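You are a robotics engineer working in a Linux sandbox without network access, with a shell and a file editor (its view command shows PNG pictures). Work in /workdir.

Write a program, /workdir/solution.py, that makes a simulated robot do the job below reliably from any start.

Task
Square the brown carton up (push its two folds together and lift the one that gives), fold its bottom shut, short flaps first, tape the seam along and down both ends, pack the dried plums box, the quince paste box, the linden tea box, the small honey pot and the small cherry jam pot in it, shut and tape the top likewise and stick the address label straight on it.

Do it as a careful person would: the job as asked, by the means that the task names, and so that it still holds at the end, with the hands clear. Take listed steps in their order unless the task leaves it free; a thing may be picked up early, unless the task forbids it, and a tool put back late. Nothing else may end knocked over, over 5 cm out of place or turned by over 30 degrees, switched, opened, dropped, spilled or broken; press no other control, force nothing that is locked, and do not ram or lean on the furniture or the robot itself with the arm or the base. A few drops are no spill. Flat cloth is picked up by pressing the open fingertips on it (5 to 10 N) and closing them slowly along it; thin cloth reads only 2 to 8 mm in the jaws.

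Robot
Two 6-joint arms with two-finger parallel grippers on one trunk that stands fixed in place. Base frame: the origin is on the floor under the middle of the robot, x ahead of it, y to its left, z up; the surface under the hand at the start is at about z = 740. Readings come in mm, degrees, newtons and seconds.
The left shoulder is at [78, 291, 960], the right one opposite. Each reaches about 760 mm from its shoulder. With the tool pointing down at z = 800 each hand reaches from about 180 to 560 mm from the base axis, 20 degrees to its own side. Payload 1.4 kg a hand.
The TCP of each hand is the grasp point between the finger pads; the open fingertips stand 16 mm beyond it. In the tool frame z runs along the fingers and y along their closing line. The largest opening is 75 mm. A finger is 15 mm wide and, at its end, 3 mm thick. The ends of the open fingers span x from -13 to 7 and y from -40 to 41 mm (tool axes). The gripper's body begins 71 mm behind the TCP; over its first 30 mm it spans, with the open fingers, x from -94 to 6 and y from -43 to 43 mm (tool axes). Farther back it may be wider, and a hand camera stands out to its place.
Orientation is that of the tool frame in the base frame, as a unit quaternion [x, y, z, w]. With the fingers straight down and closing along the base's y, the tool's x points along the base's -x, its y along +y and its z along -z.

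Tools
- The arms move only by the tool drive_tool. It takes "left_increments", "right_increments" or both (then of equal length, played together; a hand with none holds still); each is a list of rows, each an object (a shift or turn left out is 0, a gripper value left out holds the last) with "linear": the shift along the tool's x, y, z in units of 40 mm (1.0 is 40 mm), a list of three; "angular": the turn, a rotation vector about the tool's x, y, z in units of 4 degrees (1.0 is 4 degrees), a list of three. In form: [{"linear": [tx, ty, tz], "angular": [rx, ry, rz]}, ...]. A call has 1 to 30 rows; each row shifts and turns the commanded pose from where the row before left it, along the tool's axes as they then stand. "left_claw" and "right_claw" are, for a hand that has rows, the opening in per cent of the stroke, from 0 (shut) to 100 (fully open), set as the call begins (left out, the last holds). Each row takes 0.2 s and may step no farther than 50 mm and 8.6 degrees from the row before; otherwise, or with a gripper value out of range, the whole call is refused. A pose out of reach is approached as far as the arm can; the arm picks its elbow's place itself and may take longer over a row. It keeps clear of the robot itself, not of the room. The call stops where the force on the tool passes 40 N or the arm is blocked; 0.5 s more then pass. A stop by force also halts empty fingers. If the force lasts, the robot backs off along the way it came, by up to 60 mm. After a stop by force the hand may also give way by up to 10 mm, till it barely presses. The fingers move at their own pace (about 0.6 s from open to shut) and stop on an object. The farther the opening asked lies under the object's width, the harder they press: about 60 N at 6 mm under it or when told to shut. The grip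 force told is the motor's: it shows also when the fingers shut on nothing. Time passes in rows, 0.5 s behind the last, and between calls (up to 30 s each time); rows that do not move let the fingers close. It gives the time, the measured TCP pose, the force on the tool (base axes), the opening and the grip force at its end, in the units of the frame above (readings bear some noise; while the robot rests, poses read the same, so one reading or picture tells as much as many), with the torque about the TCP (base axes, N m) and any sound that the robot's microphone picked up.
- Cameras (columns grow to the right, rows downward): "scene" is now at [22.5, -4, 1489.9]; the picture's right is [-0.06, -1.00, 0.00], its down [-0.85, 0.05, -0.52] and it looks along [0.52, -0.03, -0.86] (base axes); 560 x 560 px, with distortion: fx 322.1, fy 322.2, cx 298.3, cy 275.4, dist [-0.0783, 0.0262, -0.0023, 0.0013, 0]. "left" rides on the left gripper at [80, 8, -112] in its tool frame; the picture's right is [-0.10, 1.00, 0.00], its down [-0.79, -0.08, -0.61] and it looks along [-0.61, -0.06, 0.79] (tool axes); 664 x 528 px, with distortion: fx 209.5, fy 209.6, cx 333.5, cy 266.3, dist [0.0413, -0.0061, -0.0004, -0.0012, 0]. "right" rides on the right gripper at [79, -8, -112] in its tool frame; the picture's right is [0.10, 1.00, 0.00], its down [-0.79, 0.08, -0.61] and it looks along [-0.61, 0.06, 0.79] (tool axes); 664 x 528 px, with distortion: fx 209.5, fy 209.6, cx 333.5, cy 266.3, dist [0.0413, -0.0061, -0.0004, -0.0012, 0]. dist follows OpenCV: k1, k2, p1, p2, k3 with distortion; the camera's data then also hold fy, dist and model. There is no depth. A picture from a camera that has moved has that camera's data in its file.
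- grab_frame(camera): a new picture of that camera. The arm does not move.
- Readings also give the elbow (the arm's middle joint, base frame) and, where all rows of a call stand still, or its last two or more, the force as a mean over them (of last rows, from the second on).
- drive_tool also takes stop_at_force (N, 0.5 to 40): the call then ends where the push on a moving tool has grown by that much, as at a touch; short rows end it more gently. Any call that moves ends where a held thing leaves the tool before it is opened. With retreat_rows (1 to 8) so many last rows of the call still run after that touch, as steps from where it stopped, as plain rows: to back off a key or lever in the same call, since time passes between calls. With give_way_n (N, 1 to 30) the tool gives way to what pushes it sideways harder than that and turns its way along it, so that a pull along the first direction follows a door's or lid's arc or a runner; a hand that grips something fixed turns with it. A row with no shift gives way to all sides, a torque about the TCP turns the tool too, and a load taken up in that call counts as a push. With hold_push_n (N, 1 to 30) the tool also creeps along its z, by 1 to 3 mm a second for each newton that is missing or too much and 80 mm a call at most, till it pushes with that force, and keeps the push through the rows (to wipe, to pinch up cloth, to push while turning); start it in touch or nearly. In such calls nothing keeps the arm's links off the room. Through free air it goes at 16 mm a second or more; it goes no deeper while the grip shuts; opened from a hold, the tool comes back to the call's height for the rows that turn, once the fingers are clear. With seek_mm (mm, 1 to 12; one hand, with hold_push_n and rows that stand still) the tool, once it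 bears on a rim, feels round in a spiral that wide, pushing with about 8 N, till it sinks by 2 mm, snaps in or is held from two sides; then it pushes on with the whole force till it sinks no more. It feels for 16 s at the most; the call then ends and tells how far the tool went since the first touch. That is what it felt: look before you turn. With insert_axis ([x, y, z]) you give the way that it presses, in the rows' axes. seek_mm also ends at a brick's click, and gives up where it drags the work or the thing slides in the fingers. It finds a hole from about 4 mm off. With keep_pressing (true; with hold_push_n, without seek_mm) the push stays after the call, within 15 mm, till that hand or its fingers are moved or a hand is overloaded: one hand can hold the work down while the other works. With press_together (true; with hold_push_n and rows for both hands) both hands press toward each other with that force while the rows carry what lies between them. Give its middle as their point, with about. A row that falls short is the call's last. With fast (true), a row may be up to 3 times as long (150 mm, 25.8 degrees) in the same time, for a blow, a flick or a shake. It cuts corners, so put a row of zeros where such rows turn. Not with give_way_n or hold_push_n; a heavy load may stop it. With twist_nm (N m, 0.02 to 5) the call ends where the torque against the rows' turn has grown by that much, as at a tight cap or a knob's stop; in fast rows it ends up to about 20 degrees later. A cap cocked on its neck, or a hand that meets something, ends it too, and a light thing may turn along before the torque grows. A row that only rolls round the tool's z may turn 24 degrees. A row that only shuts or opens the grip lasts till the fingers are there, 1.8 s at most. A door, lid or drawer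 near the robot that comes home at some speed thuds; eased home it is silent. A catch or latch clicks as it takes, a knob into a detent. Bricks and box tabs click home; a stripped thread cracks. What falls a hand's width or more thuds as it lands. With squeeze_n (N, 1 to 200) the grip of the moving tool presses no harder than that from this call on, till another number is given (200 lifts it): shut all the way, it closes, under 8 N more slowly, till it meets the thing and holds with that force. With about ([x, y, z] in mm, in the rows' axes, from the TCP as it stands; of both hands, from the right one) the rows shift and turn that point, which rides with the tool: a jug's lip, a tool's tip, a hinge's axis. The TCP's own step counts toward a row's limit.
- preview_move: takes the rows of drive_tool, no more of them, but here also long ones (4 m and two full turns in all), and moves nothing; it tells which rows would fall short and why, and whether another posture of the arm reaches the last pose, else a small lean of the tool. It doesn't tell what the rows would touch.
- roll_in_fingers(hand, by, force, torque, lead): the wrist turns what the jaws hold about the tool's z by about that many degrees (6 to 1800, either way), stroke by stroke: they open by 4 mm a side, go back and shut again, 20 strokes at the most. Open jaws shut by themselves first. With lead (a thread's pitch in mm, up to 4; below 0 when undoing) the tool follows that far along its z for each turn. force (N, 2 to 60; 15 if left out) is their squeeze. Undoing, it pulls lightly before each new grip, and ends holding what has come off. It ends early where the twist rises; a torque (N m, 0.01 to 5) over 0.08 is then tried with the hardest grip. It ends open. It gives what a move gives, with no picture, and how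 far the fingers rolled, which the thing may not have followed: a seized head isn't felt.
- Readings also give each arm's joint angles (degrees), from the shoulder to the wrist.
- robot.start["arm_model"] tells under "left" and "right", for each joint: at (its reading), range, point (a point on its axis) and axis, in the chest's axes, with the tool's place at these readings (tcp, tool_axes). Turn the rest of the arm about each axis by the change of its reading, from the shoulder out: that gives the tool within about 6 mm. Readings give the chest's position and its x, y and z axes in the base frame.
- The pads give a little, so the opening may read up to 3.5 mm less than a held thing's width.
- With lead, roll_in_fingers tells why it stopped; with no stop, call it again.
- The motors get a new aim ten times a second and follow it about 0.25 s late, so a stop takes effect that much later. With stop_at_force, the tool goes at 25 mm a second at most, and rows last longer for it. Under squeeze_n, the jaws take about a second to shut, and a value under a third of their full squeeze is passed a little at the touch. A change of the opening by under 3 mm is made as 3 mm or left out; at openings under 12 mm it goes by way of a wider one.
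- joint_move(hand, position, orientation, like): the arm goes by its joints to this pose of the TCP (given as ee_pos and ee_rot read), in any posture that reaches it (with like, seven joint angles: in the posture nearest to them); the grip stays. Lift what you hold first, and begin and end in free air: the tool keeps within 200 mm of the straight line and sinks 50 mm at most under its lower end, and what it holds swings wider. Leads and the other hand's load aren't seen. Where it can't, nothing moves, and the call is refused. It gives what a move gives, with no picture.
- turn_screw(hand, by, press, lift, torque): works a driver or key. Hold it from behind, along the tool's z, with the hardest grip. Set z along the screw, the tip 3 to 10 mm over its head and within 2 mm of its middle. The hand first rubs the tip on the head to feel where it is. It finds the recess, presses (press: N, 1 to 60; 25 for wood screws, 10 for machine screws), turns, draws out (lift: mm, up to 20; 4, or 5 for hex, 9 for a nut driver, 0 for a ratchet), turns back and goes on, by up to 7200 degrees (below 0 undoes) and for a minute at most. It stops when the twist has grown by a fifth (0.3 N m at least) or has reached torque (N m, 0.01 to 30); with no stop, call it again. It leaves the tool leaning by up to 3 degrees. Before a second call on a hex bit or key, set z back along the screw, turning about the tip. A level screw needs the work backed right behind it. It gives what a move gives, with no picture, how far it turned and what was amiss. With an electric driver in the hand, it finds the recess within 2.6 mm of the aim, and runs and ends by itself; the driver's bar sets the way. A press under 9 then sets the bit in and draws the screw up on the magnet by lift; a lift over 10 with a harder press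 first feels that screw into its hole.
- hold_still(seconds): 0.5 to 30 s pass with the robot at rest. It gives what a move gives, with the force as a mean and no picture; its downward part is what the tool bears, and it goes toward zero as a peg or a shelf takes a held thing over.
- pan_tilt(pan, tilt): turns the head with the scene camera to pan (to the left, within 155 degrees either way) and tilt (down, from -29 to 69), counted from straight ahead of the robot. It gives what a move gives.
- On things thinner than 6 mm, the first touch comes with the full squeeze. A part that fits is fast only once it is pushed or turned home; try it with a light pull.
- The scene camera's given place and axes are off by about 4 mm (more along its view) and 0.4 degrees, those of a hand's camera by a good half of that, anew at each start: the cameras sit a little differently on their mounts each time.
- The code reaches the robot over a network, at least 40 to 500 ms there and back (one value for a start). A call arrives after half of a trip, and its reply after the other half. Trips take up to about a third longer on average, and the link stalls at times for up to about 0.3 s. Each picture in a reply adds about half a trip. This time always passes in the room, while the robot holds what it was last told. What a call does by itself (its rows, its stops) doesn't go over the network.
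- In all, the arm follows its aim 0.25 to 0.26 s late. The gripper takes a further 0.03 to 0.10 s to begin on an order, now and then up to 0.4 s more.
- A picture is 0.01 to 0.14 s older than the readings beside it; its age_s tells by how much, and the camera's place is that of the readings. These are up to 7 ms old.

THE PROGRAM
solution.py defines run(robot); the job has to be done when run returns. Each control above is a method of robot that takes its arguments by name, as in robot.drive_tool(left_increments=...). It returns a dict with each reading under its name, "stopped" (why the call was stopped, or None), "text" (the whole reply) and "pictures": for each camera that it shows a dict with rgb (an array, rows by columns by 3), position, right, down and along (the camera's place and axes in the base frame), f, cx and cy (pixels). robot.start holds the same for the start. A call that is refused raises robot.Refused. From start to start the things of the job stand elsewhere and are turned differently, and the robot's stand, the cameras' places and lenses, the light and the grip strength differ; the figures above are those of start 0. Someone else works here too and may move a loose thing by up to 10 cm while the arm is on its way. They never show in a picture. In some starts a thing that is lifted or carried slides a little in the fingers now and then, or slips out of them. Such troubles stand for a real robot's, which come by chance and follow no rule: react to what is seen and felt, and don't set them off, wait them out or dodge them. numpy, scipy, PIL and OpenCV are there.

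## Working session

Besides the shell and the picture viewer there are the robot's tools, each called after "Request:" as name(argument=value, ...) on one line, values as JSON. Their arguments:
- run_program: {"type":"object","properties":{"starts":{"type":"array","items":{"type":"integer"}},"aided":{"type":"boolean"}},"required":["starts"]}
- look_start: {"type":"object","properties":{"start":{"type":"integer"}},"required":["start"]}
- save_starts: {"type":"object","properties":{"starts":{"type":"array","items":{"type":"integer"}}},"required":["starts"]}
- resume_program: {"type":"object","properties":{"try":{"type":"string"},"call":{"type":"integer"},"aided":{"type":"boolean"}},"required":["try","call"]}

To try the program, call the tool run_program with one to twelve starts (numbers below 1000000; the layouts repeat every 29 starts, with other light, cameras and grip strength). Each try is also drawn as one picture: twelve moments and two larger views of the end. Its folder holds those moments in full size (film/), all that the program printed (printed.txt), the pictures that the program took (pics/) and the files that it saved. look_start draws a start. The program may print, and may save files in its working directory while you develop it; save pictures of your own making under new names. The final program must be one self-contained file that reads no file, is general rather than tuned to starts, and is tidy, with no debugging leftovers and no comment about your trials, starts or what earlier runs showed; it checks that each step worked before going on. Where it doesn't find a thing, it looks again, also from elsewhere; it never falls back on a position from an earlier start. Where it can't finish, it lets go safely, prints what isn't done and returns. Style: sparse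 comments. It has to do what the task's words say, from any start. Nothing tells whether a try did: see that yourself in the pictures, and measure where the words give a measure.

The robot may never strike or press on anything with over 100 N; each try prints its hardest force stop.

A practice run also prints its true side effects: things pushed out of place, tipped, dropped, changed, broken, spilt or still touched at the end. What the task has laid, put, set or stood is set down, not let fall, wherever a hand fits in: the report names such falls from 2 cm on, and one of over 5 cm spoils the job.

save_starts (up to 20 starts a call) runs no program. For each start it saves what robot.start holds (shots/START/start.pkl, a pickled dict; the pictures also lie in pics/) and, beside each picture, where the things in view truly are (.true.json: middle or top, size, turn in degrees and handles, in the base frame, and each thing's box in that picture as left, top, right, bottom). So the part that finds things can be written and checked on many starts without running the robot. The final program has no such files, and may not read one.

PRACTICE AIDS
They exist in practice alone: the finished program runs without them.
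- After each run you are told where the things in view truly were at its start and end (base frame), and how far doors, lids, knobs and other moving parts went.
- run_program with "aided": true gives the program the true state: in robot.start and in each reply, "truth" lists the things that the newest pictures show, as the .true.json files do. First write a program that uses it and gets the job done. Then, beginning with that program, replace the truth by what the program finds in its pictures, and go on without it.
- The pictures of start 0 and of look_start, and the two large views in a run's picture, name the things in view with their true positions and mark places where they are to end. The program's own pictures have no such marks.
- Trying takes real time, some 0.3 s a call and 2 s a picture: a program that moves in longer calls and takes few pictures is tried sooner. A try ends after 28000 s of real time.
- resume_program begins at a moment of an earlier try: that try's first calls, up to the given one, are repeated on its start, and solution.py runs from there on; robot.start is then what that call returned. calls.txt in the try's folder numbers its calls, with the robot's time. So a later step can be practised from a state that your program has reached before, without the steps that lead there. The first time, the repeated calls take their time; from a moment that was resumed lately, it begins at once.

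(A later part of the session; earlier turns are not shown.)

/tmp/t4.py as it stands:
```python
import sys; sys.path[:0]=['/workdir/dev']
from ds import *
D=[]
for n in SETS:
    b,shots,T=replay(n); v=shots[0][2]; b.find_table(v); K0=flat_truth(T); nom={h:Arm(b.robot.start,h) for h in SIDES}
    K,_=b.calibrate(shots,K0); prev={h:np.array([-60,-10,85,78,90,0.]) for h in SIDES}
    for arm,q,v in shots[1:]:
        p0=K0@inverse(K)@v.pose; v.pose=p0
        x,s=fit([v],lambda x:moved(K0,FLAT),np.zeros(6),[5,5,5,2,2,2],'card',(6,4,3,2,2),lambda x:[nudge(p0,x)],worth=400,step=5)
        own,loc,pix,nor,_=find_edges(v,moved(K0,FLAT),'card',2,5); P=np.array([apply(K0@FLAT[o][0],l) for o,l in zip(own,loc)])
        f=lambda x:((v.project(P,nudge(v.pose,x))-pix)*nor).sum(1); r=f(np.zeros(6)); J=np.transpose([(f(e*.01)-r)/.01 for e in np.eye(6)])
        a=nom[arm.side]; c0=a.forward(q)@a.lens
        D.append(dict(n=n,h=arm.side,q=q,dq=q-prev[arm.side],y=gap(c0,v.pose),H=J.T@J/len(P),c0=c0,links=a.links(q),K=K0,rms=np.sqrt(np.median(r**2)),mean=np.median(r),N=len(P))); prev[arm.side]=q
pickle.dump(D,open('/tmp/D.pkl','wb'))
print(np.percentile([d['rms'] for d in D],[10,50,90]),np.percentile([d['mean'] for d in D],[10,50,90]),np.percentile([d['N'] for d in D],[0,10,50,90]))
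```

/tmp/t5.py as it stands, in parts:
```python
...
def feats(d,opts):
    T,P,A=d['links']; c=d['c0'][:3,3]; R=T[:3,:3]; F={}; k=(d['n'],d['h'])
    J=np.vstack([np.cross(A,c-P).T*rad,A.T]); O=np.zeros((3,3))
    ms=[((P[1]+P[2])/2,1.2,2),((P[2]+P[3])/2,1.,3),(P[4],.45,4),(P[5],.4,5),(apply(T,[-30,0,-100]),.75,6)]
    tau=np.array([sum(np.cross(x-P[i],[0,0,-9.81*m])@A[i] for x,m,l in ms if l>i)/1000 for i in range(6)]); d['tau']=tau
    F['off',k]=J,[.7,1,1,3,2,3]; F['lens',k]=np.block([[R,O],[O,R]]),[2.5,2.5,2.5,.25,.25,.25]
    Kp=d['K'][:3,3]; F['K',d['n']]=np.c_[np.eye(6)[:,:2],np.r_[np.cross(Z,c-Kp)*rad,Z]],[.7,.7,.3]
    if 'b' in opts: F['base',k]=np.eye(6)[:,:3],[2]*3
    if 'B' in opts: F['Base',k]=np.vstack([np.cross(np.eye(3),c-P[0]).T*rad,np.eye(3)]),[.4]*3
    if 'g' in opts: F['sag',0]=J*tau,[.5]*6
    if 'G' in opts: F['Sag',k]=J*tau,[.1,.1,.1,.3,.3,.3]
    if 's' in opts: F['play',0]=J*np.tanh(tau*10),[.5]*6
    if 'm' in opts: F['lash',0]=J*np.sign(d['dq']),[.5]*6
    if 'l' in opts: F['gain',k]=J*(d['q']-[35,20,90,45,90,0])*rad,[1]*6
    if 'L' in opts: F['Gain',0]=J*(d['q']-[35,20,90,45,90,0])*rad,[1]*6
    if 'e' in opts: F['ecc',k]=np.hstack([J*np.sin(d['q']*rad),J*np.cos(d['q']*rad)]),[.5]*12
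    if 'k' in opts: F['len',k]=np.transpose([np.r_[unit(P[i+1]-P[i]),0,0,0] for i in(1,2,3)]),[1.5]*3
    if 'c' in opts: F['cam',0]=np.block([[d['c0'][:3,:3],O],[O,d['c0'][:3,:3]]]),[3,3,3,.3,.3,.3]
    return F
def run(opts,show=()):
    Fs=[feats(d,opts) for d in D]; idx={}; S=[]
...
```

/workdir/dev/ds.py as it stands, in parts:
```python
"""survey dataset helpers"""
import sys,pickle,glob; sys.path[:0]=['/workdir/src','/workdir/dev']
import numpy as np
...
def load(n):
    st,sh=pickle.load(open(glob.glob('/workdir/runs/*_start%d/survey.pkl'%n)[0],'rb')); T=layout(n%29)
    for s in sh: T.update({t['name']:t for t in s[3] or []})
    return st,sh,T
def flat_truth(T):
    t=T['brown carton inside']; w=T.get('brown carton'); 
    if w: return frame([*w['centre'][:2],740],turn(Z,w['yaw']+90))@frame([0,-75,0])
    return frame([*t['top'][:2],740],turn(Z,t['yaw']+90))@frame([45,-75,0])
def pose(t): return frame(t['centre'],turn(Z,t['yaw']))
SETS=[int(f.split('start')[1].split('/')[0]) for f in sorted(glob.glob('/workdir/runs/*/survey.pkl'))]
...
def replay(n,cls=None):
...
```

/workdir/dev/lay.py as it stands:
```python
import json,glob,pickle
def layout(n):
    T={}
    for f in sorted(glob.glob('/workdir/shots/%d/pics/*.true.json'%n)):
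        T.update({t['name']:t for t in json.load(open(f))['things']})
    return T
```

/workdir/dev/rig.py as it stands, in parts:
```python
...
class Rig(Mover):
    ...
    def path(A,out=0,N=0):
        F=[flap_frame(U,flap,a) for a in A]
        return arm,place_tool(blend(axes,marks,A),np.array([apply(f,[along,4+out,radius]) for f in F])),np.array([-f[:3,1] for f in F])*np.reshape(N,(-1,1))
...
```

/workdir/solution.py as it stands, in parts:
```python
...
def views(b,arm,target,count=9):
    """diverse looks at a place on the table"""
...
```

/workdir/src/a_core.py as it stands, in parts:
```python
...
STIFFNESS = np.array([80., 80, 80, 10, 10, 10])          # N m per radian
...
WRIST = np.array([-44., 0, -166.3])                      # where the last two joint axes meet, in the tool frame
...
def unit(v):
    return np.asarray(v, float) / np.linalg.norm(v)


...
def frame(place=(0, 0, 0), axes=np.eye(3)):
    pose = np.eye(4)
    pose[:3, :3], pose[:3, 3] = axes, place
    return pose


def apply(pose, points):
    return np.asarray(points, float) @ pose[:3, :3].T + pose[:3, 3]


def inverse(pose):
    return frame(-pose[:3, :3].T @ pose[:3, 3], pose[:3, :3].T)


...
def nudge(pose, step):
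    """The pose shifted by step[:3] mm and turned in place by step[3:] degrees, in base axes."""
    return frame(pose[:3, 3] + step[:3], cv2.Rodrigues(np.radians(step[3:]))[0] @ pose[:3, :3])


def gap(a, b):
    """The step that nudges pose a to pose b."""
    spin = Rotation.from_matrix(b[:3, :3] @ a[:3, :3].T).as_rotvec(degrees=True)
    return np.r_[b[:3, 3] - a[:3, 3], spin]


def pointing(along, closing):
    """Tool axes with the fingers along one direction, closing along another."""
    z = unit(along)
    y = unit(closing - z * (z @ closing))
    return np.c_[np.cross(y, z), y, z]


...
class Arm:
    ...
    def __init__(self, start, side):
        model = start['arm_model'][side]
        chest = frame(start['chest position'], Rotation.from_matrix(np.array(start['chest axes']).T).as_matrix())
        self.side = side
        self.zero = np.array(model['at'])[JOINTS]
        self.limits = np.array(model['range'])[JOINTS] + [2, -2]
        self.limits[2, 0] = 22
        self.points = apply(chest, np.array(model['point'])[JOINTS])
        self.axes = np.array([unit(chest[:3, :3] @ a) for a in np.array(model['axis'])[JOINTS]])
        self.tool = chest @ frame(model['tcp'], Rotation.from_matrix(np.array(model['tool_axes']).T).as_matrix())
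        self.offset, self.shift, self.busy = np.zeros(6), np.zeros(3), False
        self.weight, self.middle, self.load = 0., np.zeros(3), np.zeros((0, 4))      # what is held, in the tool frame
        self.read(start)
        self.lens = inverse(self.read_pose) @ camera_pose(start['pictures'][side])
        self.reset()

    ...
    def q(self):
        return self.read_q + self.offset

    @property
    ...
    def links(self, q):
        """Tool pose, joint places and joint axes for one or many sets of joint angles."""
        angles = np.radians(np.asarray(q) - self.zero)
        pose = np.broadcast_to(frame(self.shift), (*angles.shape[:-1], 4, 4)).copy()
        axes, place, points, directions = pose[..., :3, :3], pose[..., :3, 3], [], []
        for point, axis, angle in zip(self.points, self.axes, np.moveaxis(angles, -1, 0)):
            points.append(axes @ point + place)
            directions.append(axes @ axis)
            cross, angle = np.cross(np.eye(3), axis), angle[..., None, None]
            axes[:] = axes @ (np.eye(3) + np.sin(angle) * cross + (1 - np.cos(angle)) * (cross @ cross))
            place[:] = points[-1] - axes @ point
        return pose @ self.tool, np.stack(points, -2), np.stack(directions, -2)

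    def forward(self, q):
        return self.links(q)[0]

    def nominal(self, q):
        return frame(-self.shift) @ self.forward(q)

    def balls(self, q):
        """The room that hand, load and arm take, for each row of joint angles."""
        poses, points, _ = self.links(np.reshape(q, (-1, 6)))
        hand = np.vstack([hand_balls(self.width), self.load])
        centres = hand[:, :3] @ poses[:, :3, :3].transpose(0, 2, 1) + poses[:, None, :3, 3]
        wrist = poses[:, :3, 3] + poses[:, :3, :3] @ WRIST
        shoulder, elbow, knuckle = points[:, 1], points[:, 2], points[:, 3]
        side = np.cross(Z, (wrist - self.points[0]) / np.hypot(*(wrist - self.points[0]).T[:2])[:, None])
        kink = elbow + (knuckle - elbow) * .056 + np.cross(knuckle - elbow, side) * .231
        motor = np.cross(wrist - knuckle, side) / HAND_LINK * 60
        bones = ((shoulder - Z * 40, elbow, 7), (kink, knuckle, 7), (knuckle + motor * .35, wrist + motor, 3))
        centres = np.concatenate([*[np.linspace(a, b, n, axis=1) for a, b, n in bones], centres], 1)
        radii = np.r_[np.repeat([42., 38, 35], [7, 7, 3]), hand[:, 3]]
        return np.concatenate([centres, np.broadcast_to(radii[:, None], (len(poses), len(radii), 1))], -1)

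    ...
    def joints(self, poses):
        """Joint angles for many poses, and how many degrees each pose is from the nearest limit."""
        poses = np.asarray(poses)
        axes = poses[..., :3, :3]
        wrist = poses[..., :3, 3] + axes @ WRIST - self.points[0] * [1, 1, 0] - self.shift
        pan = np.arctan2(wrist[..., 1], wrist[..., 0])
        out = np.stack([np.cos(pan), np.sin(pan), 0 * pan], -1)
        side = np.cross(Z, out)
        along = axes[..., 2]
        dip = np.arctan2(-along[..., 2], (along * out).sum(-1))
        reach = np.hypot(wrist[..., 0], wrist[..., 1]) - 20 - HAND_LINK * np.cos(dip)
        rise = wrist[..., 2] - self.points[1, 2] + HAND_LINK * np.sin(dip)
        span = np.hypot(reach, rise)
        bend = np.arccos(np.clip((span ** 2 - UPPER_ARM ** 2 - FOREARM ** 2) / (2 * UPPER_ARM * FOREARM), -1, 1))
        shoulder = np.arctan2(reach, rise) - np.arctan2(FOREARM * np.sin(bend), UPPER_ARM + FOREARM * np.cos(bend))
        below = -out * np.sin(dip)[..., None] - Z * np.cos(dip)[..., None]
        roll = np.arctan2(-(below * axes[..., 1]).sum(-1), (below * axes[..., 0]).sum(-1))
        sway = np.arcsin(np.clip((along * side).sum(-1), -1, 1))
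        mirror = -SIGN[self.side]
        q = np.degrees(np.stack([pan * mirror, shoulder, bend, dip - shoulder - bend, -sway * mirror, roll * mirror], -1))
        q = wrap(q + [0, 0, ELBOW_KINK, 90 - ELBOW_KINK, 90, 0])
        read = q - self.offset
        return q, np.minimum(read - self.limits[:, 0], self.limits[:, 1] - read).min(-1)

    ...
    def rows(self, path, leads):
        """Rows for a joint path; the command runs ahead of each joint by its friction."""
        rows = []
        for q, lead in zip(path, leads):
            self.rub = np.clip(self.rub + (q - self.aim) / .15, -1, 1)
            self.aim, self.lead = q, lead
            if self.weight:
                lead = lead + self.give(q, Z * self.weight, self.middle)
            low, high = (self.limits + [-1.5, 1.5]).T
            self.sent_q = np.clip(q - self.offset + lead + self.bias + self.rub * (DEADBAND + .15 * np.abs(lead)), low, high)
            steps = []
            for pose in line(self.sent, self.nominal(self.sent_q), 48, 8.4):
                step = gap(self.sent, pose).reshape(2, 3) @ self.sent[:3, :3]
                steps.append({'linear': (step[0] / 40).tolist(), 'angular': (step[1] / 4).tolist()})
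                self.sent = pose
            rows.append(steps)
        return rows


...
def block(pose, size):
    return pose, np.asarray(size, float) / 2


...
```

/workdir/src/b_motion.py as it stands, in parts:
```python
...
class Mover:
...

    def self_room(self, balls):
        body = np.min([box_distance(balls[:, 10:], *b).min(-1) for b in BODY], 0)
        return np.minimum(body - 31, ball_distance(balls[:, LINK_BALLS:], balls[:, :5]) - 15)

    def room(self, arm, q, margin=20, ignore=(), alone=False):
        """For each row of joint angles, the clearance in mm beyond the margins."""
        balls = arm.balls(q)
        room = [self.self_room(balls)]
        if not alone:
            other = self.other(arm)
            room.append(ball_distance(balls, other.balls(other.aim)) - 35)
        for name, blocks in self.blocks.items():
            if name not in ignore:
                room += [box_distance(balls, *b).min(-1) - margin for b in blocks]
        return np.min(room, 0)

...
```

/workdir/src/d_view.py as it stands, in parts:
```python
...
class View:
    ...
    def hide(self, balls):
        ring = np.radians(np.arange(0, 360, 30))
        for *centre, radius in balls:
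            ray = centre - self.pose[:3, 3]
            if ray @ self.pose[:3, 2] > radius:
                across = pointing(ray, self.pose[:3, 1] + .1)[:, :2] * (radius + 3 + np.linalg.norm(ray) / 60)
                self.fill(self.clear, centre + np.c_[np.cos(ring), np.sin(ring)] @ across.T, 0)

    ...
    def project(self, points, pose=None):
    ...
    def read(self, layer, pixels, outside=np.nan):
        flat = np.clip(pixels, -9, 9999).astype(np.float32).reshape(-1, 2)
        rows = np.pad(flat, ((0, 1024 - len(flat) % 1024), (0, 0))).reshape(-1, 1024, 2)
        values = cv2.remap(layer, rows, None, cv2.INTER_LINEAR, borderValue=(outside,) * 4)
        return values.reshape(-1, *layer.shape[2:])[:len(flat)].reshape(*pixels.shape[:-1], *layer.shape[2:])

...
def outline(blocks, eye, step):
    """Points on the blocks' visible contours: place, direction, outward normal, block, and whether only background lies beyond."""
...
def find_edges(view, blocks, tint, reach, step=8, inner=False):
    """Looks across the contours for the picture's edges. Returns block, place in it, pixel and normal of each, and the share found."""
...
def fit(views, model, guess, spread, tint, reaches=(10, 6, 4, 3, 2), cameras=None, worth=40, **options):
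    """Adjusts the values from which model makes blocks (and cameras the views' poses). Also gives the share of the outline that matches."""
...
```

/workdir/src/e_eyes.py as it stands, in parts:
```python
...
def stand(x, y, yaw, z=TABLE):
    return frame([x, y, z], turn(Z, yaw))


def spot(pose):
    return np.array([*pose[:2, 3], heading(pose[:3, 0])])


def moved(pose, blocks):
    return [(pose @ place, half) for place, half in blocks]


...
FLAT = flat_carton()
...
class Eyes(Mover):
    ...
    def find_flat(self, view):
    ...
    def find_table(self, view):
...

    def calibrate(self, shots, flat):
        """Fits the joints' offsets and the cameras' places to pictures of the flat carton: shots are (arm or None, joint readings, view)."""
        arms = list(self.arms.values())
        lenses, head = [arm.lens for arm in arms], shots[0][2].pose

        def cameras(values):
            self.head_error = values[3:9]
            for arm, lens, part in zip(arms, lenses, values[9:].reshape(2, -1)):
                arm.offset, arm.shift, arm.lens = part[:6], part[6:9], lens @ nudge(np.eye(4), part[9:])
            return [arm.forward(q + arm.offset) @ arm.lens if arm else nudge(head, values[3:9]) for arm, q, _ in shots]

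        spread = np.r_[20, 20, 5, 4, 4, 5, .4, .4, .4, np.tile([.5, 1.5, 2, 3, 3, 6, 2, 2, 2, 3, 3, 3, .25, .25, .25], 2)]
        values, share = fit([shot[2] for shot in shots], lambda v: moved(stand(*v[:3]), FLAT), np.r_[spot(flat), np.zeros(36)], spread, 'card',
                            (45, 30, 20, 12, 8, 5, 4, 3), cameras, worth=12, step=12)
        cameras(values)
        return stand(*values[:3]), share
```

```bash
cd /workdir && cat >> dev/ds.py <<'E'
from PIL import Image
def over(v,blocks,tint=None,reach=3,scale=1,crop=None,**k):
    """picture with the model's outline (cyan), found edges (red) and hidden parts (blue)"""
    im=np.clip(v.rgb-6,0,255).astype('u1'); im[v.clear<.5]=im[v.clear<.5]//2+np.array([0,0,70],'u1')
    P=v.project(outline(blocks,v.pose[:3,3],3)[0]) if blocks else np.zeros((0,2)); o=np.zeros(2)
    if crop:
        m=(P.min(0)+P.max(0))/2; r=max(np.ptp(P,axis=0).max()*.6,15); o=np.round(m-r); n=int(2*r); scale=crop/n
        im=np.array(Image.fromarray(im).crop([*o.astype(int),*(o+n).astype(int)]))
    im=cv2.resize(im,(crop,crop),interpolation=cv2.INTER_CUBIC) if crop else cv2.resize(im,None,fx=scale,fy=scale,interpolation=cv2.INTER_AREA if scale<1 else cv2.INTER_CUBIC)
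    def dots(P,c,r):
        for p in ((P-o+.5)*scale-.5).round().astype(int): cv2.circle(im,tuple(int(x) for x in np.clip(p,-9,9999)),r,c,-1)
    dots(P,(0,255,255),0)
    if tint: dots(find_edges(v,blocks,tint,reach,**k)[2],(255,0,0),1)
    return im
def sheet(ims,cols,out='/workdir/dev/m.png'):
    h=max(i.shape[0] for i in ims); w=max(i.shape[1] for i in ims); W=np.zeros((h*-(-len(ims)//cols),w*min(cols,len(ims)),3),'u1')
    for k,i in enumerate(ims): W[k//cols*h:k//cols*h+i.shape[0],k%cols*w:k%cols*w+i.shape[1]]=i
    Image.fromarray(W).save(out)
E
python3 - <<'E'
import sys; sys.path[:0]=['/workdir/dev']
from ds import *
b,shots,T=replay(11); K,_=b.calibrate(shots,flat_truth(T))
sheet([over(v,moved(K,FLAT),'card',scale=.5) for _,_,v in shots[1:]],6)
E
```

```text
(no output)
```

View /workdir/dev/m.png

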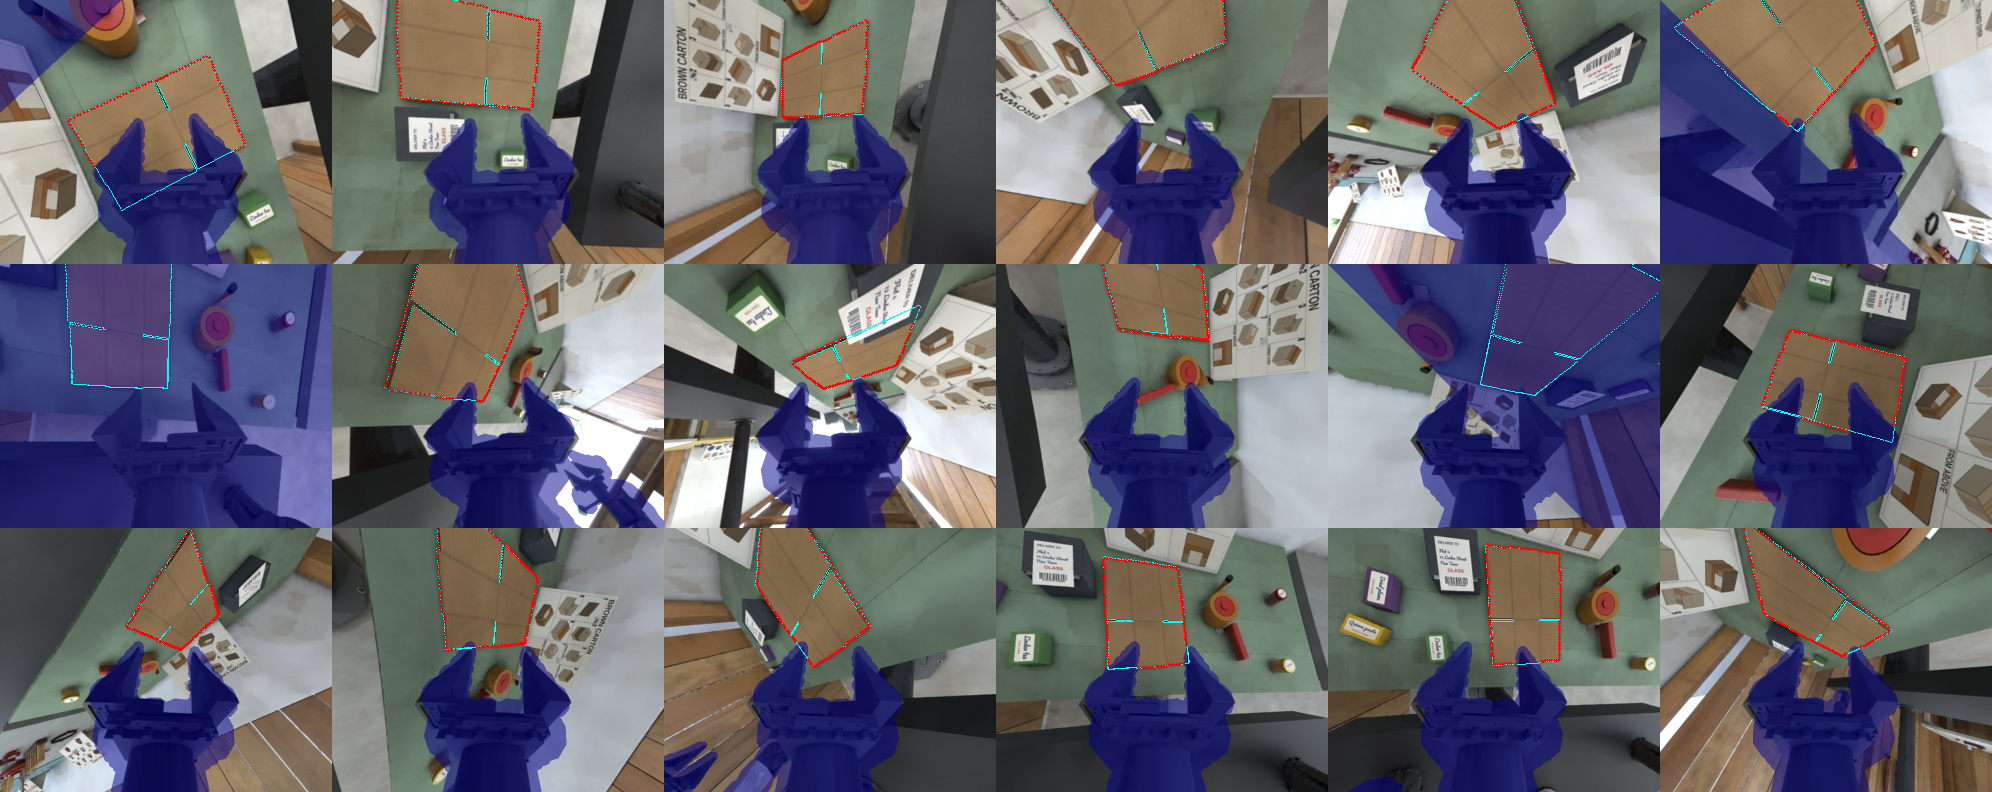

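```bash
cd /workdir && sed -i 's/            if ray @ self.pose\[:3, 2\] > radius:/            if ray @ self.pose[:3, 2] > radius + np.linalg.norm(ray) * .35:/' src/d_view.py && python3 /tmp/t4.py && python3 /tmp/t5.py
```

```text
[0.09 0.13 0.18] [-0.02  0.    0.01] [ 98.  145.8 208.  244.3]
         ev 3677 chi 3.15 res [1.82 1.87 1.63 0.31 0.33 0.22]
b        ev 2490 chi 2.05 res [1.17 1.41 1.58 0.28 0.27 0.2 ]
B        ev 3376 chi 2.53 res [1.77 1.78 1.14 0.25 0.25 0.2 ]
g        ev 3570 chi 2.94 res [1.86 1.86 1.66 0.28 0.28 0.22] sag [ 0.    0.03  0.01  0.29 -0.12 -0.09]
G        ev 3048 chi 2.41 res [1.92 1.75 1.63 0.27 0.34 0.21]
s        ev 3549 chi 2.92 res [1.75 1.8  1.68 0.27 0.3  0.22] play [ 0.    0.36  0.16  0.21 -0.04 -0.01]
m        ev 3645 chi 3.03 res [1.87 1.82 1.73 0.31 0.29 0.17] lash [-0.03 -0.01 -0.01 -0.08  0.02 -0.07]
l        ev 3017 chi 2.19 res [1.61 1.55 1.79 0.32 0.3  0.2 ]
L        ev 3574 chi 2.93 res [1.68 1.63 1.87 0.3  0.3  0.24] Gain [ 0.13  0.13 -0.16 -0.42  0.09 -0.05]
e        ev 2879 chi 1.95 res [1.61 1.56 1.89 0.27 0.32 0.18]
k        ev 2994 chi 2.49 res [1.85 1.57 1.66 0.28 0.28 0.23]
c        ev 3679 chi 3.14 res [1.77 1.9  1.63 0.31 0.33 0.23] cam [ 0.5  -0.42 -2.35 -0.04  0.03 -0.07]
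gb       ev 2344 chi 1.76 res [1.37 1.54 1.41 0.27 0.24 0.2 ] sag [ 0.    0.04 -0.05  0.35 -0.27  0.04]
gs       ev 3471 chi 2.76 res [1.79 1.9  1.7  0.26 0.29 0.22] sag [ 0.    0.03  0.03  0.16 -0.75 -0.01] play [ 0.    0.34  0.11  0.18  0.23 -0.  ]
gm       ev 3548 chi 2.85 res [2.02 1.74 1.72 0.29 0.31 0.16] sag [ 0.    0.04  0.03  0.23 -0.15 -0.48] lash [-0.02 -0.01  0.04 -0.02 -0.03 -0.07]
gl       ev 2997 chi 2.12 res [1.74 1.57 1.84 0.31 0.3  0.2 ] sag [ 0.   -0.03  0.03  0.27 -0.48 -0.57]
gk       ev 2870 chi 2.25 res [1.9  1.52 1.45 0.28 0.31 0.22] sag [ 0.    0.05 -0.01  0.39 -0.24  0.01]
gc       ev 3573 chi 2.94 res [1.86 1.87 1.72 0.28 0.28 0.22] sag [ 0.    0.03  0.01  0.28 -0.13 -0.07] cam [ 0.44 -0.56 -2.15 -0.07  0.04 -0.06]
gbB      ev 2011 chi 1.06 res [1.05 1.49 0.95 0.15 0.16 0.19] sag [ 0.    0.04 -0.    0.39  0.49  0.67]
gsmc     ev 3454 chi 2.68 res [1.77 1.78 1.76 0.27 0.28 0.17] sag [ 0.    0.03  0.06  0.1  -0.8  -0.  ] play [ 0.    0.37 -0.08  0.16  0.23 -0.06] lash [-0.02  0.    0.05 -0.03 -0.03 -0.07] cam [ 0.33 -0.52 -2.16 -0.1   0.04 -0.06]
```

```bash
cd /workdir && python3 - <<'E'
s=open('/tmp/t5.py').read()
s=s.replace("    return F\n","""    fr=[np.eye(3)]
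    for i in range(5):
        a=A[i]; b_=A[i+1] if abs(A[i]@A[i+1])<.5 else unit(P[i+1]-P[i]); fr.append(pointing(a,b_))
    for i in range(6):
        M=np.vstack([np.hstack([fr[i],np.cross(fr[i].T,c-P[i]).T*rad]),np.hstack([O,fr[i]])])
        if 'T' in opts and i: F['T%d'%i,k]=M[:,:3],[TT]*3
        if 'R' in opts and i: F['R%d'%i,k]=M[:,3:],[RR]*3
        if str(i) in opts: F['J%d'%i,k]=M,[1]*3+[.2]*3
        if 'F' in opts: F['F%d'%i,d['h']]=M,[1]*3+[.2]*3
    return F
TT,RR=.7,.2
""")
open('/tmp/t5.py','w').write(s)
E
cd /tmp && python3 - <<'E'
import t5
from t5 import *
for o in['bBg','bBgT','bBgR','bBgTR','bBgF','bBg1','bBg2','bBg3','bBg4','bBg5','bBgk','bBgl','bBge','bBgs','bBgm','bBgc','bBgsm','bBgsmk','bBsm','bBsmG']: run(o)
run('bBgsm',('base','Base','off','lens'))
E
```

```text
bBg      ev 2011 chi 1.06 res [1.05 1.49 0.95 0.15 0.16 0.19] sag [ 0.    0.04 -0.    0.39  0.49  0.67]
bBgT     ev 1955 chi 0.92 res [1.14 1.44 0.77 0.14 0.17 0.18] sag [ 0.    0.05 -0.    0.43  0.5   0.69]
bBgR     ev 2017 chi 0.83 res [0.88 1.37 0.91 0.16 0.19 0.16] sag [0.   0.04 0.   0.38 0.47 0.68]
bBgTR    ev 1978 chi 0.75 res [0.93 1.31 0.85 0.15 0.18 0.16] sag [ 0.    0.05 -0.    0.43  0.51  0.77]
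bBgF     ev 1944 chi 0.88 res [1.   1.37 0.71 0.16 0.17 0.17] sag [0.   0.06 0.01 0.46 0.71 0.91]
bBg1     ev 1968 chi 0.95 res [1.14 1.33 0.82 0.16 0.16 0.16] sag [ 0.    0.04 -0.02  0.42  0.5   0.7 ]
bBg2     ev 2017 chi 0.94 res [0.92 1.46 0.84 0.16 0.18 0.17] sag [ 0.    0.04 -0.    0.4   0.49  0.66]
bBg3     ev 1965 chi 0.91 res [1.07 1.32 0.86 0.16 0.17 0.16] sag [0.   0.05 0.01 0.42 0.51 0.69]
bBg4     ev 1993 chi 0.96 res [1.01 1.49 0.9  0.17 0.18 0.19] sag [ 0.    0.04 -0.    0.41  0.47  0.69]
bBg5     ev 1997 chi 0.97 res [1.05 1.39 0.9  0.15 0.17 0.18] sag [ 0.    0.04 -0.    0.39  0.49  0.72]
bBgk     ev 1953 chi 0.98 res [1.05 1.44 0.86 0.14 0.16 0.19] sag [0.   0.05 0.01 0.44 0.53 0.73]
bBgl     ev 2108 chi 0.82 res [1.04 1.17 1.18 0.15 0.19 0.17] sag [ 0.    0.06 -0.04  0.48 -0.1  -0.06]
bBge     ev 2038 chi 0.72 res [0.97 1.11 1.   0.13 0.17 0.16] sag [ 0.    0.05 -0.03  0.47  0.1  -0.3 ]
bBgs     ev 1938 chi 0.93 res [0.92 1.42 0.94 0.15 0.17 0.19] sag [ 0.    0.03  0.    0.26 -0.11 -0.02] play [0.   0.32 0.04 0.16 0.22 0.12]
bBgm     ev 1973 chi 0.93 res [0.96 1.4  0.95 0.16 0.18 0.15] sag [0.   0.04 0.   0.35 0.47 0.23] lash [-0.05 -0.02  0.03 -0.01 -0.04 -0.09]
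bBgc     ev 2016 chi 1.06 res [1.09 1.48 0.99 0.16 0.17 0.18] sag [ 0.    0.04 -0.    0.38  0.47  0.68] cam [ 0.42 -0.68 -1.99 -0.03  0.04 -0.05]
bBgsm    ev 1905 chi 0.81 res [0.85 1.35 0.93 0.15 0.18 0.16] sag [ 0.    0.03  0.02  0.23 -0.16 -0.01] play [ 0.    0.34 -0.14  0.14  0.22  0.06] lash [-0.05 -0.01  0.04 -0.01 -0.05 -0.08]
bBgsmk   ev 1855 chi 0.74 res [0.99 1.26 0.89 0.13 0.16 0.15] sag [ 0.    0.05  0.02  0.28 -0.1  -0.01] play [0.   0.31 0.04 0.16 0.22 0.08] lash [-0.05 -0.03  0.02 -0.02 -0.04 -0.08]
bBsm     ev 1944 chi 0.91 res [0.92 1.25 1.   0.16 0.2  0.15] play [ 0.    0.36 -0.03  0.22  0.13  0.06] lash [-0.05 -0.01  0.01 -0.04 -0.03 -0.07]
bBsmG    ev 1900 chi 0.76 res [1.   1.21 1.01 0.14 0.19 0.16] play [ 0.    0.35 -0.11  0.17  0.18  0.07] lash [-0.05 -0.03  0.02 -0.02 -0.04 -0.08]
bBgsm    ev 1905 chi 0.81 res [0.85 1.35 0.93 0.15 0.18 0.16] sag [ 0.    0.03  0.02  0.23 -0.16 -0.01] play [ 0.    0.34 -0.14  0.14  0.22  0.06] lash [-0.05 -0.01  0.04 -0.01 -0.05 -0.08]
     ('off', (11, 'left')) [ 0.44 -0.07  0.27 -0.63  2.36  1.93]
     ('lens', (11, 'left')) [ 2.1   1.63 -0.99  0.1   0.24 -0.05]
     ('base', (11, 'left')) [-0.31 -0.33  1.14]
     ('Base', (11, 'left')) [-0.1  -0.53 -0.14]
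     ('off', (11, 'right')) [ 0.29  0.24  0.09 -1.78  0.72  0.96]
     ('lens', (11, 'right')) [ 5.06 -0.8  -2.29 -0.14 -0.08  0.02]
     ('base', (11, 'right')) [-4.21 -0.75 -0.71]
     ('Base', (11, 'right')) [-0.23 -0.97  0.1 ]
     ('off', (13, 'left')) [ 0.24 -0.05  0.28 -0.66  0.06  0.05]
     ('lens', (13, 'left')) [ 3.33  0.12 -3.99  0.11 -0.23  0.  ]
     ('base', (13, 'left')) [-0.44  1.83 -1.92]
     ('Base', (13, 'left')) [-0.01 -1.11 -0.08]
     ('off', (13, 'right')) [-0.46  0.15 -0.42  1.6  -0.92 -1.81]
     ('lens', (13, 'right')) [-1.61  0.61 -0.96 -0.2   0.13 -0.02]
     ('base', (13, 'right')) [ 4.01  0.5  -1.19]
     ('Base', (13, 'right')) [-0.03 -0.5  -0.15]
     ('off', (15, 'left')) [-0.18 -0.38  0.44  2.47  0.59 -1.03]
     ('lens', (15, 'left')) [ 0.36  3.36  0.26 -0.2  -0.14 -0.06]
     ('base', (15, 'left')) [ 9.54 -1.6  -1.63]
     ('Base', (15, 'left')) [-0.11 -0.56  0.06]
     ('off', (15, 'right')) [ 0.4   0.15 -0.16 -1.23  0.76 -0.7 ]
     ('lens', (15, 'right')) [ 2.42  1.05 -1.1   0.1   0.06 -0.03]
     ('base', (15, 'right')) [-1.78 -2.53 -2.34]
     ('Base', (15, 'right')) [ 0.16 -0.62  0.13]
     ('off', (3, 'left')) [-0.09 -0.17  0.54  1.87 -1.24  2.98]
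     ('lens', (3, 'left')) [-1.8   0.17  1.83  0.37 -0.08 -0.03]
     ('base', (3, 'left')) [ 7.3   5.43 -1.63]
     ('Base', (3, 'left')) [ 0.12 -0.8   0.03]
     ('off', (3, 'right')) [-0.63  0.06 -0.53  5.23 -1.32 -3.48]
     ('lens', (3, 'right')) [ 0.78 -0.01 -1.34 -0.01 -0.13 -0.03]
     ('base', (3, 'right')) [14.44  0.33 -6.05]
     ('Base', (3, 'right')) [ 0.33 -0.37 -0.21]
     ('off', (5, 'left')) [ 0.14  0.78 -0.1   0.08 -0.3  -1.26]
     ('lens', (5, 'left')) [ 4.4  -1.54 -2.97 -0.01 -0.19  0.05]
     ('base', (5, 'left')) [ 1.53  2.09 -1.72]
     ('Base', (5, 'left')) [-0.18 -1.22 -0.05]
     ('off', (5, 'right')) [-0.35 -0.06 -0.31  2.83 -0.05  0.56]
     ('lens', (5, 'right')) [ 1.72 -1.02 -0.09 -0.04  0.09  0.02]
     ('base', (5, 'right')) [ 7.25  1.3  -3.5 ]
     ('Base', (5, 'right')) [-0.08 -0.49 -0.12]
     ('off', (8, 'left')) [ 0.79 -0.21 -0.75 -4.72  1.3   2.75]
     ('lens', (8, 'left')) [ 1.63  1.91  0.41 -0.17 -0.27 -0.06]
     ('base', (8, 'left')) [-18.22   7.7    1.17]
     ('Base', (8, 'left')) [-0.11 -0.14 -0.26]
     ('off', (8, 'right')) [-0.24  0.08  0.09 -2.61 -0.63  2.96]
     ('lens', (8, 'right')) [ 3.71 -0.31 -1.83  0.12 -0.17  0.02]
     ('base', (8, 'right')) [-7.9  -4.1  -2.44]
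     ('Base', (8, 'right')) [ 0.24 -1.04 -0.08]
```

```bash
cd /workdir && python3 - <<'E'
s=open('/tmp/t5.py').read()
s=s.replace("    return F\nTT","""    if 'n' in opts:
        T0,P0,A0=NOM[d['h']].links(QN); J0=np.cross(A0,T0[:3,3]-P0).T*rad
        F['off',k]=J-np.vstack([J0,np.zeros((3,6))]),[.5,.5,.5,3,1.5,2.5]
    if 'y' in opts: F['tilt',0]=np.block([[np.eye(3),np.cross(np.eye(3),c-[350,0,800]).T*rad],[O,np.eye(3)]]),[3,3,3,1,1,1]
    if 'C' in opts: F['Base',k]=np.block([[np.eye(3),np.cross(np.eye(3),c-[350,0,800]).T*rad],[O,np.eye(3)]]),[BS]*3+[BR]*3
    if 'h' in opts:
        t=np.array([np.cross(apply(T,[-35,0,-120])-P[i],[0,0,-12])@A[i] for i in range(6)])/1000
        F['hs',0]=np.c_[J@np.degrees(t/STIFFNESS),J@np.tanh(t*5)],[.2,.3]
    if 'H' in opts:
        t=np.array([np.cross(apply(T,[-35,0,-120])-P[i],[0,0,-12])@A[i] for i in range(6)])/1000
        F['hs',0]=np.c_[J@np.degrees(t/STIFFNESS)],[.2]
    if 'o' in opts: F['mean',0]=J*[0,1,1,1,0,0],[1]*6
    return F
st=pickle.load(open('/workdir/shots/12/start.pkl','rb')); NOM={h:Arm(st,h) for h in SIDES}; QN=np.array([20,20,100,60,90,0.]); BS,BR=2,.3
TT""")
open('/tmp/t5.py','w').write(s)
E
cd /tmp && python3 - <<'E'
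import t5
from t5 import *
for o in['nC','nCy','nCyh','nCyH','nCyho','nCyhom','nCyhok','nCho','nCyhoc']: run(o)
for q in([0,20,100,60,90,0],[30,20,100,60,90,30],[15,10,100,70,90,15],[15,30,90,60,90,15],[15,20,90,40,90,15]):
    t5.QN=np.array(q,float); print(q,end=''); run('nCyho')
t5.QN=np.array([20,20,100,60,90,0.])
for t5.BS,t5.BR in((1,.15),(2,.15),(3,.3),(1.5,.25)): run('nCyho')
run('nCyho',('Base',))
E
```

```text
nC       ev 1830 chi 1.25 res [1.03 1.25 1.12 0.17 0.2  0.2 ]
nCy      ev 1792 chi 1.24 res [1.04 1.23 1.25 0.18 0.21 0.2 ] tilt [ 0.46  0.18 -2.82  0.02 -0.56 -0.26]
nCyh     ev 1640 chi 1.00 res [1.12 1.34 1.04 0.16 0.21 0.18] tilt [ 2.38  0.2   1.28  0.01 -0.82 -0.25] hs [0.03 0.17]
nCyH     ev 1675 chi 1.07 res [1.1  1.33 1.08 0.17 0.19 0.19] tilt [ 1.76  0.23  0.32  0.03 -0.69 -0.26] hs [0.07]
nCyho    ev 1629 chi 1.00 res [1.17 1.26 1.09 0.18 0.2  0.18] tilt [ 4.65  0.19  2.91  0.01 -0.85 -0.25] hs [0.02 0.18] mean [ 0.    0.59 -0.24  0.73  0.    0.  ]
nCyhom   ev 1605 chi 0.89 res [1.14 1.35 1.03 0.18 0.2  0.14] lash [-0.06 -0.01  0.01 -0.02 -0.06 -0.07] tilt [ 4.55  0.19  3.05  0.01 -0.88 -0.24] hs [0.02 0.16] mean [ 0.    0.72 -0.33  0.78  0.    0.  ]
nCyhok   ev 1635 chi 0.94 res [1.16 1.31 1.04 0.17 0.2  0.18] tilt [ 4.64 -0.37  2.57 -0.   -0.84 -0.33] hs [0.02 0.19] mean [ 0.    0.6  -0.28  0.82  0.    0.  ]
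nCho     ev 1705 chi 1.03 res [1.05 1.3  1.02 0.17 0.18 0.18] hs [0.03 0.12] mean [ 0.    0.27 -0.37  0.21  0.    0.  ]
nCyhoc   ev 1634 chi 1.00 res [1.15 1.24 1.09 0.18 0.2  0.18] cam [ 0.32 -1.06 -1.72 -0.05  0.07 -0.1 ] tilt [ 4.64  0.26  2.87  0.01 -0.85 -0.25] hs [0.02 0.18] mean [ 0.    0.6  -0.23  0.72  0.    0.  ]
[0, 20, 100, 60, 90, 0]nCyho    ev 1603 chi 1.00 res [1.15 1.3  1.1  0.18 0.21 0.18] tilt [ 1.43  0.62  3.24  0.01 -0.85 -0.25] hs [0.02 0.18] mean [ 0.    0.58 -0.29 -0.09  0.    0.  ]
[30, 20, 100, 60, 90, 30]nCyho    ev 1671 chi 1.00 res [1.15 1.26 1.08 0.18 0.2  0.18] tilt [ 4.39 -0.08  2.93  0.01 -0.84 -0.28] hs [0.02 0.18] mean [ 0.    0.59 -0.24  0.69  0.    0.  ]
[15, 10, 100, 70, 90, 15]nCyho    ev 1612 chi 1.00 res [1.15 1.27 1.09 0.18 0.2  0.18] tilt [ 4.68  0.31  2.92  0.01 -0.85 -0.28] hs [0.02 0.18] mean [ 0.    0.59 -0.24  0.7   0.    0.  ]
[15, 30, 90, 60, 90, 15]nCyho    ev 1613 chi 1.00 res [1.17 1.26 1.09 0.18 0.2  0.18] tilt [ 4.54  0.21  2.9   0.01 -0.85 -0.26] hs [0.02 0.18] mean [ 0.    0.59 -0.24  0.66  0.    0.  ]
[15, 20, 90, 40, 90, 15]nCyho    ev 1723 chi 1.01 res [1.04 1.32 1.08 0.17 0.21 0.18] tilt [ 3.74 -0.01  3.47  0.01 -0.86 -0.28] hs [0.02 0.18] mean [ 0.    0.56 -0.26  0.46  0.    0.  ]
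nCyho    ev 1688 chi 1.04 res [1.23 1.34 1.07 0.18 0.2  0.19] tilt [ 6.21  0.13  2.71  0.02 -0.86 -0.16] hs [0.02 0.18] mean [ 0.    0.6  -0.21  1.05  0.    0.  ]
nCyho    ev 1631 chi 1.02 res [1.16 1.25 1.07 0.17 0.21 0.19] tilt [ 4.74  0.2   2.76  0.01 -0.85 -0.25] hs [0.02 0.18] mean [ 0.    0.58 -0.23  0.73  0.    0.  ]
nCyho    ev 1628 chi 1.00 res [1.16 1.3  1.09 0.18 0.2  0.18] tilt [ 3.49  0.21  2.89  0.01 -0.84 -0.3 ] hs [0.02 0.18] mean [ 0.    0.58 -0.25  0.48  0.    0.  ]
nCyho    ev 1639 chi 1.00 res [1.18 1.28 1.07 0.19 0.21 0.18] tilt [ 5.4   0.16  2.86  0.01 -0.85 -0.21] hs [0.02 0.18] mean [ 0.    0.59 -0.23  0.88  0.    0.  ]
nCyho    ev 1639 chi 1.00 res [1.18 1.28 1.07 0.19 0.21 0.18] tilt [ 5.4   0.16  2.86  0.01 -0.85 -0.21] hs [0.02 0.18] mean [ 0.    0.59 -0.23  0.88  0.    0.  ]
     ('Base', (11, 'left')) [-0.12 -0.39  1.27 -0.11  0.09 -0.11]
     ('Base', (11, 'right')) [ 0.49  2.39 -1.22 -0.13 -0.16  0.11]
     ('Base', (13, 'left')) [ 0.17 -0.54  1.76 -0.04 -0.34 -0.04]
     ('Base', (13, 'right')) [ 1.1  -1.23  0.24 -0.09  0.18  0.03]
     ('Base', (15, 'left')) [-0.06  3.68  1.52 -0.16 -0.04 -0.01]
     ('Base', (15, 'right')) [ 1.73  0.18 -1.26  0.21  0.22  0.22]
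     ('Base', (3, 'left')) [-0.8   4.08 -0.69  0.17 -0.2   0.04]
     ('Base', (3, 'right')) [ 1.   -5.42 -0.78  0.26  0.12 -0.04]
     ('Base', (5, 'left')) [ 1.1   0.61 -0.97 -0.16 -0.32 -0.09]
     ('Base', (5, 'right')) [-0.16 -2.24 -0.65 -0.09  0.2  -0.06]
     ('Base', (8, 'left')) [-2.31 -4.27  1.43 -0.14  0.43  0.01]
     ('Base', (8, 'right')) [-0.77  3.18  0.08  0.27 -0.23 -0.08]
```

```bash
cd /workdir && python3 - <<'E'
s=open('src/a_core.py').read()
s=s.replace("        self.offset, self.shift, self.busy = np.zeros(6), np.zeros(3), False\n","        self.offset, self.base, self.busy = np.zeros(6), np.eye(4), False      # offset and base are the calibration\n")
s=s.replace("        return self.read_q + self.offset\n","        return self.read_q + self.slack(self.read_q)\n")
s=s.replace("np.broadcast_to(frame(self.shift), (*angles","np.broadcast_to(self.base, (*angles")
s=s.replace("""        return frame(-self.shift) @ self.forward(q)
""","""        return inverse(self.base) @ self.forward(q)

    def slack(self, q):
        \"\"\"How far the joints truly stand from their readings: their offsets, and the play and flex under the hand's weight.\"\"\"
        pose, points, directions = self.links(q)
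        middle = pose[..., None, :3, 3] + pose[..., None, :3, :3] @ [-35, 0, -120]
        torque = (np.cross(middle - points, -Z * .012) * directions).sum(-1)
        return self.offset + .18 * np.tanh(5 * torque) + 1.5 * torque / STIFFNESS
""")
s=s.replace("""        poses = np.asarray(poses)
        axes = poses[..., :3, :3]
        wrist = poses[..., :3, 3] + axes @ WRIST - self.points[0] * [1, 1, 0] - self.shift""","""        poses = inverse(self.base) @ np.asarray(poses)
        axes = poses[..., :3, :3]
        wrist = poses[..., :3, 3] + axes @ WRIST - self.points[0] * [1, 1, 0]""")
s=s.replace("self.sent_q = np.clip(q - self.offset + lead","self.sent_q = np.clip(q - self.slack(q) + lead")
s=s.replace("""        side = np.cross(Z, (wrist - self.points[0]) / np.hypot(*(wrist - self.points[0]).T[:2])[:, None])
""","""        side = directions[:, 1] * np.sign(np.cross(Z, wrist - points[:, 0])[:, None] @ directions[:, 1, :, None])[:, 0]
""").replace("poses, points, _ = self.links(np.reshape(q, (-1, 6)))","poses, points, directions = self.links(np.reshape(q, (-1, 6)))")
open('src/a_core.py','w').write(s)
s=open('src/b_motion.py').read()
s=s.replace("""    def self_room(self, balls):
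        body""","""    def self_room(self, arm, q):
        \"\"\"The robot keeps clear of itself by its readings.\"\"\"
        balls = arm.balls(q - arm.offset)
        balls[..., :3] = apply(inverse(arm.base), balls[..., :3])
        body""").replace("room = [self.self_room(balls)]","room = [self.self_room(arm, q)]")
open('src/b_motion.py','w').write(s)
s=open('src/e_eyes.py').read()
a=s.index("        def cameras(values):"); b=s.index("        cameras(values)\n")
s=s[:a]+'''        def cameras(values):
            self.head_error, poses = values[3:9], [nudge(head, values[3:9])]
            for arm, lens, (offset, mount, base) in zip(arms, lenses, values[9:].reshape(2, 3, 6)):
                arm.offset, arm.lens = offset, lens @ nudge(np.eye(4), mount)
                place, astray = arm.nominal([[5, 20, 100, 60, 90, 5] + offset * k for k in (0, 1)])[:, :3, 3]
                arm.base = nudge(frame(place), base) @ frame(-astray)
                poses += list(arm.forward(readings[arm] + arm.slack(readings[arm])) @ arm.lens)
            return poses

        spread = np.r_[20, 20, 5, 4, 4, 5, .4, .4, .4, np.tile([.5, .8, .6, 3.5, 2, 4, 2.5, 2.5, 3, .25, .25, .25, 3, 3, 3, .25, .8, .3], 2)]
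        values, share = fit(views, lambda v: moved(stand(*v[:3]), FLAT), np.r_[spot(flat), np.zeros(42)], spread, 'card',
                            (45, 30, 20, 12, 8, 5, 4, 3), cameras, worth=25, step=12)
'''+s[b:]
s=s.replace('''    def calibrate(self, shots, flat):
        """Fits the joints' offsets and the cameras' places to pictures of the flat carton: shots are (arm or None, joint readings, view)."""
        arms = list(self.arms.values())
        lenses, head = [arm.lens for arm in arms], shots[0][2].pose
''','''    def calibrate(self, views, readings, flat):
        """Fits the arms' and cameras' errors to views of the flat carton: the scene camera's, then each hand's at its joint readings."""
        arms = list(self.arms.values())
        lenses, head = [arm.lens for arm in arms], views[0].pose
''')
open('src/e_eyes.py','w').write(s)
E
cat >> dev/ds.py <<'E'
def cal(b,shots,K): return b.calibrate([s[2] for s in shots],{a:np.array([q for x,q,_ in shots if x is a]) for a in b.arms.values()},K)
E
cat > /tmp/t3.py <<'E'
import sys; sys.path[:0]=['/workdir/dev']
from ds import *
for n in SETS:
    b,shots,T=replay(n); t=time.time(); v=shots[0][2]; b.find_table(v); K=b.find_flat(v); K0=flat_truth(T)
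    l0={h:a.lens for h,a in b.arms.items()}
    K,share=cal(b,shots,K); print(n,'cal',spot(inverse(K0)@K),'share %.2f'%share,'head',b.head_error,'%.1fs'%(time.time()-t))
    for h,a in b.arms.items():
        r=[]
        for arm,q,v in shots:
            if arm is a:
                p0=v.pose; x,s=fit([v],lambda x:moved(K,FLAT),np.zeros(6),[3,3,3,1,1,1],'card',(4,3,2),lambda x:[nudge(p0,x)],worth=200)
                tool=gap(p0@inverse(a.lens),v.pose@inverse(a.lens)); r.append(tool); v.pose=p0
        r=np.array(r); print('   ',h[0],a.offset,gap(np.eye(4),inverse(l0[h])@a.lens)[:3],'res',np.sqrt((r**2).mean(0)))
    q=np.array([[10,30,90,40,80,20.],[-60,10,100,60,100,-50]]); assert abs(a.joints(a.forward(q))[0]-q).max()<.1
    pickle.dump((b.arms,b.head_error,K,[s[2].pose for s in shots]),open('/tmp/cal%d.pkl'%n,'wb'))
E
python3 /tmp/t3.py
```

```text
11 cal [0.22 1.26 0.21] share 0.89 head [-2.02 -2.3   2.09 -0.33  0.06  0.  ] 1.8s
    l [ 0.5   0.8   0.18 -0.77  2.34  2.01] [ 0.24 -2.69 -2.02] res [0.9  0.98 0.59 0.27 0.15 0.21]
    r [ 0.25  0.5  -0.08 -1.71  0.77  1.02] [ 0.3  -3.08 -2.82] res [1.44 0.93 0.95 0.17 0.17 0.19]
13 cal [ 0.13  4.08 -0.05] share 0.88 head [-0.49 -1.2  -0.4  -0.2   0.04 -0.03] 1.8s
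    l [ 0.19  0.49  0.1  -0.85  0.11  0.06] [-0.75 -1.3  -4.64] res [2.02 0.86 0.85 0.27 0.45 0.22]
    r [ 0.01  0.56 -0.46  1.58 -0.92 -1.32] [ 0.7   2.26 -0.19] res [1.24 0.68 0.34 0.15 0.15 0.16]
15 cal [-0.96 -0.57 -0.19] share 0.88 head [-1.61 -1.69  2.2  -0.22 -0.03  0.02] 1.8s
    l [ 0.23  0.16  0.81  1.91  0.54 -0.86] [ 3.53 -0.69 -0.59] res [0.7  1.2  1.39 0.17 0.12 0.14]
    r [-0.03  0.39 -0.33 -1.17  0.79 -0.53] [ 1.65 -3.04 -0.92] res [0.96 1.33 0.53 0.08 0.19 0.28]
3 cal [-1.6  -0.11  0.22] share 0.91 head [ 0.89  0.95  0.13  0.04 -0.22  0.12] 1.8s
    l [-0.03  0.47  0.1   2.04 -1.47  3.13] [0.59 0.21 2.77] res [0.59 0.84 0.59 0.17 0.15 0.19]
    r [-0.26  0.75 -0.65  5.13 -1.12 -2.98] [-0.35 -0.04 -2.39] res [1.21 0.83 0.99 0.15 0.25 0.14]
5 cal [-2.24  1.38  0.43] share 0.93 head [ 3.33 -1.5  -5.1  -0.21 -0.1  -0.14] 1.8s
    l [-0.11  1.01  0.05 -0.19 -0.28 -1.23] [-1.28 -1.02 -4.39] res [0.54 0.72 0.53 0.12 0.16 0.14]
    r [-0.08  0.5  -0.25  2.44 -0.15  0.69] [-1.8  -1.73 -1.41] res [0.71 0.74 0.96 0.16 0.17 0.13]
8 cal [-0.95  0.07  0.51] share 0.87 head [-2.38 -0.98  3.07 -0.28 -0.02  0.25] 1.8s
    l [ 0.57  1.51 -0.7  -5.58  1.46  2.75] [ 2.83 -1.97  2.28] res [1.6  1.42 1.53 0.32 0.24 0.17]
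    r [ 0.07  0.46 -0.42 -2.41 -0.64  2.93] [-0.26 -3.33 -1.68] res [0.74 1.   0.73 0.16 0.15 0.19]
```

```bash
cd /workdir && cat > /tmp/t6.py <<'E'
import sys; sys.path[:0]=['/workdir/dev']
from ds import *
ims=[]
for n in SETS:
    b,shots,T=replay(n); arms=pickle.load(open('/tmp/cal%d.pkl'%n,'rb'))[0]
    for h,a in b.arms.items():
        V=[v for x,q,v in shots if x is a]; m=np.percentile([v.rgb[...,1] for v in V],75,axis=0); v=V[0]; o=[]
        for s in(-1,1):
            P=np.array([[-8,s*37.5,14.5],[6,s*37.5,15.5],[6,s*37.5,-20]]); c=v.project(P[:2].mean(0),a.lens).astype(int)
            im=cv2.resize(np.clip(m[c[1]-15:c[1]+25,c[0]-15:c[0]+15]*1.5,0,255).astype('u1'),None,fx=5,fy=5,interpolation=cv2.INTER_CUBIC); im=np.dstack([im]*3)
            for L,col in((a.lens,(255,0,0)),(arms[h].lens,(0,255,0))):
                for p in v.project(P,L): cv2.circle(im,tuple(((p-c+15+.5)*5).astype(int).tolist()),2,col,-1)
            ims.append(im)
sheet(ims,12)
E
python3 /tmp/t6.py
```

```text
(no output)
```

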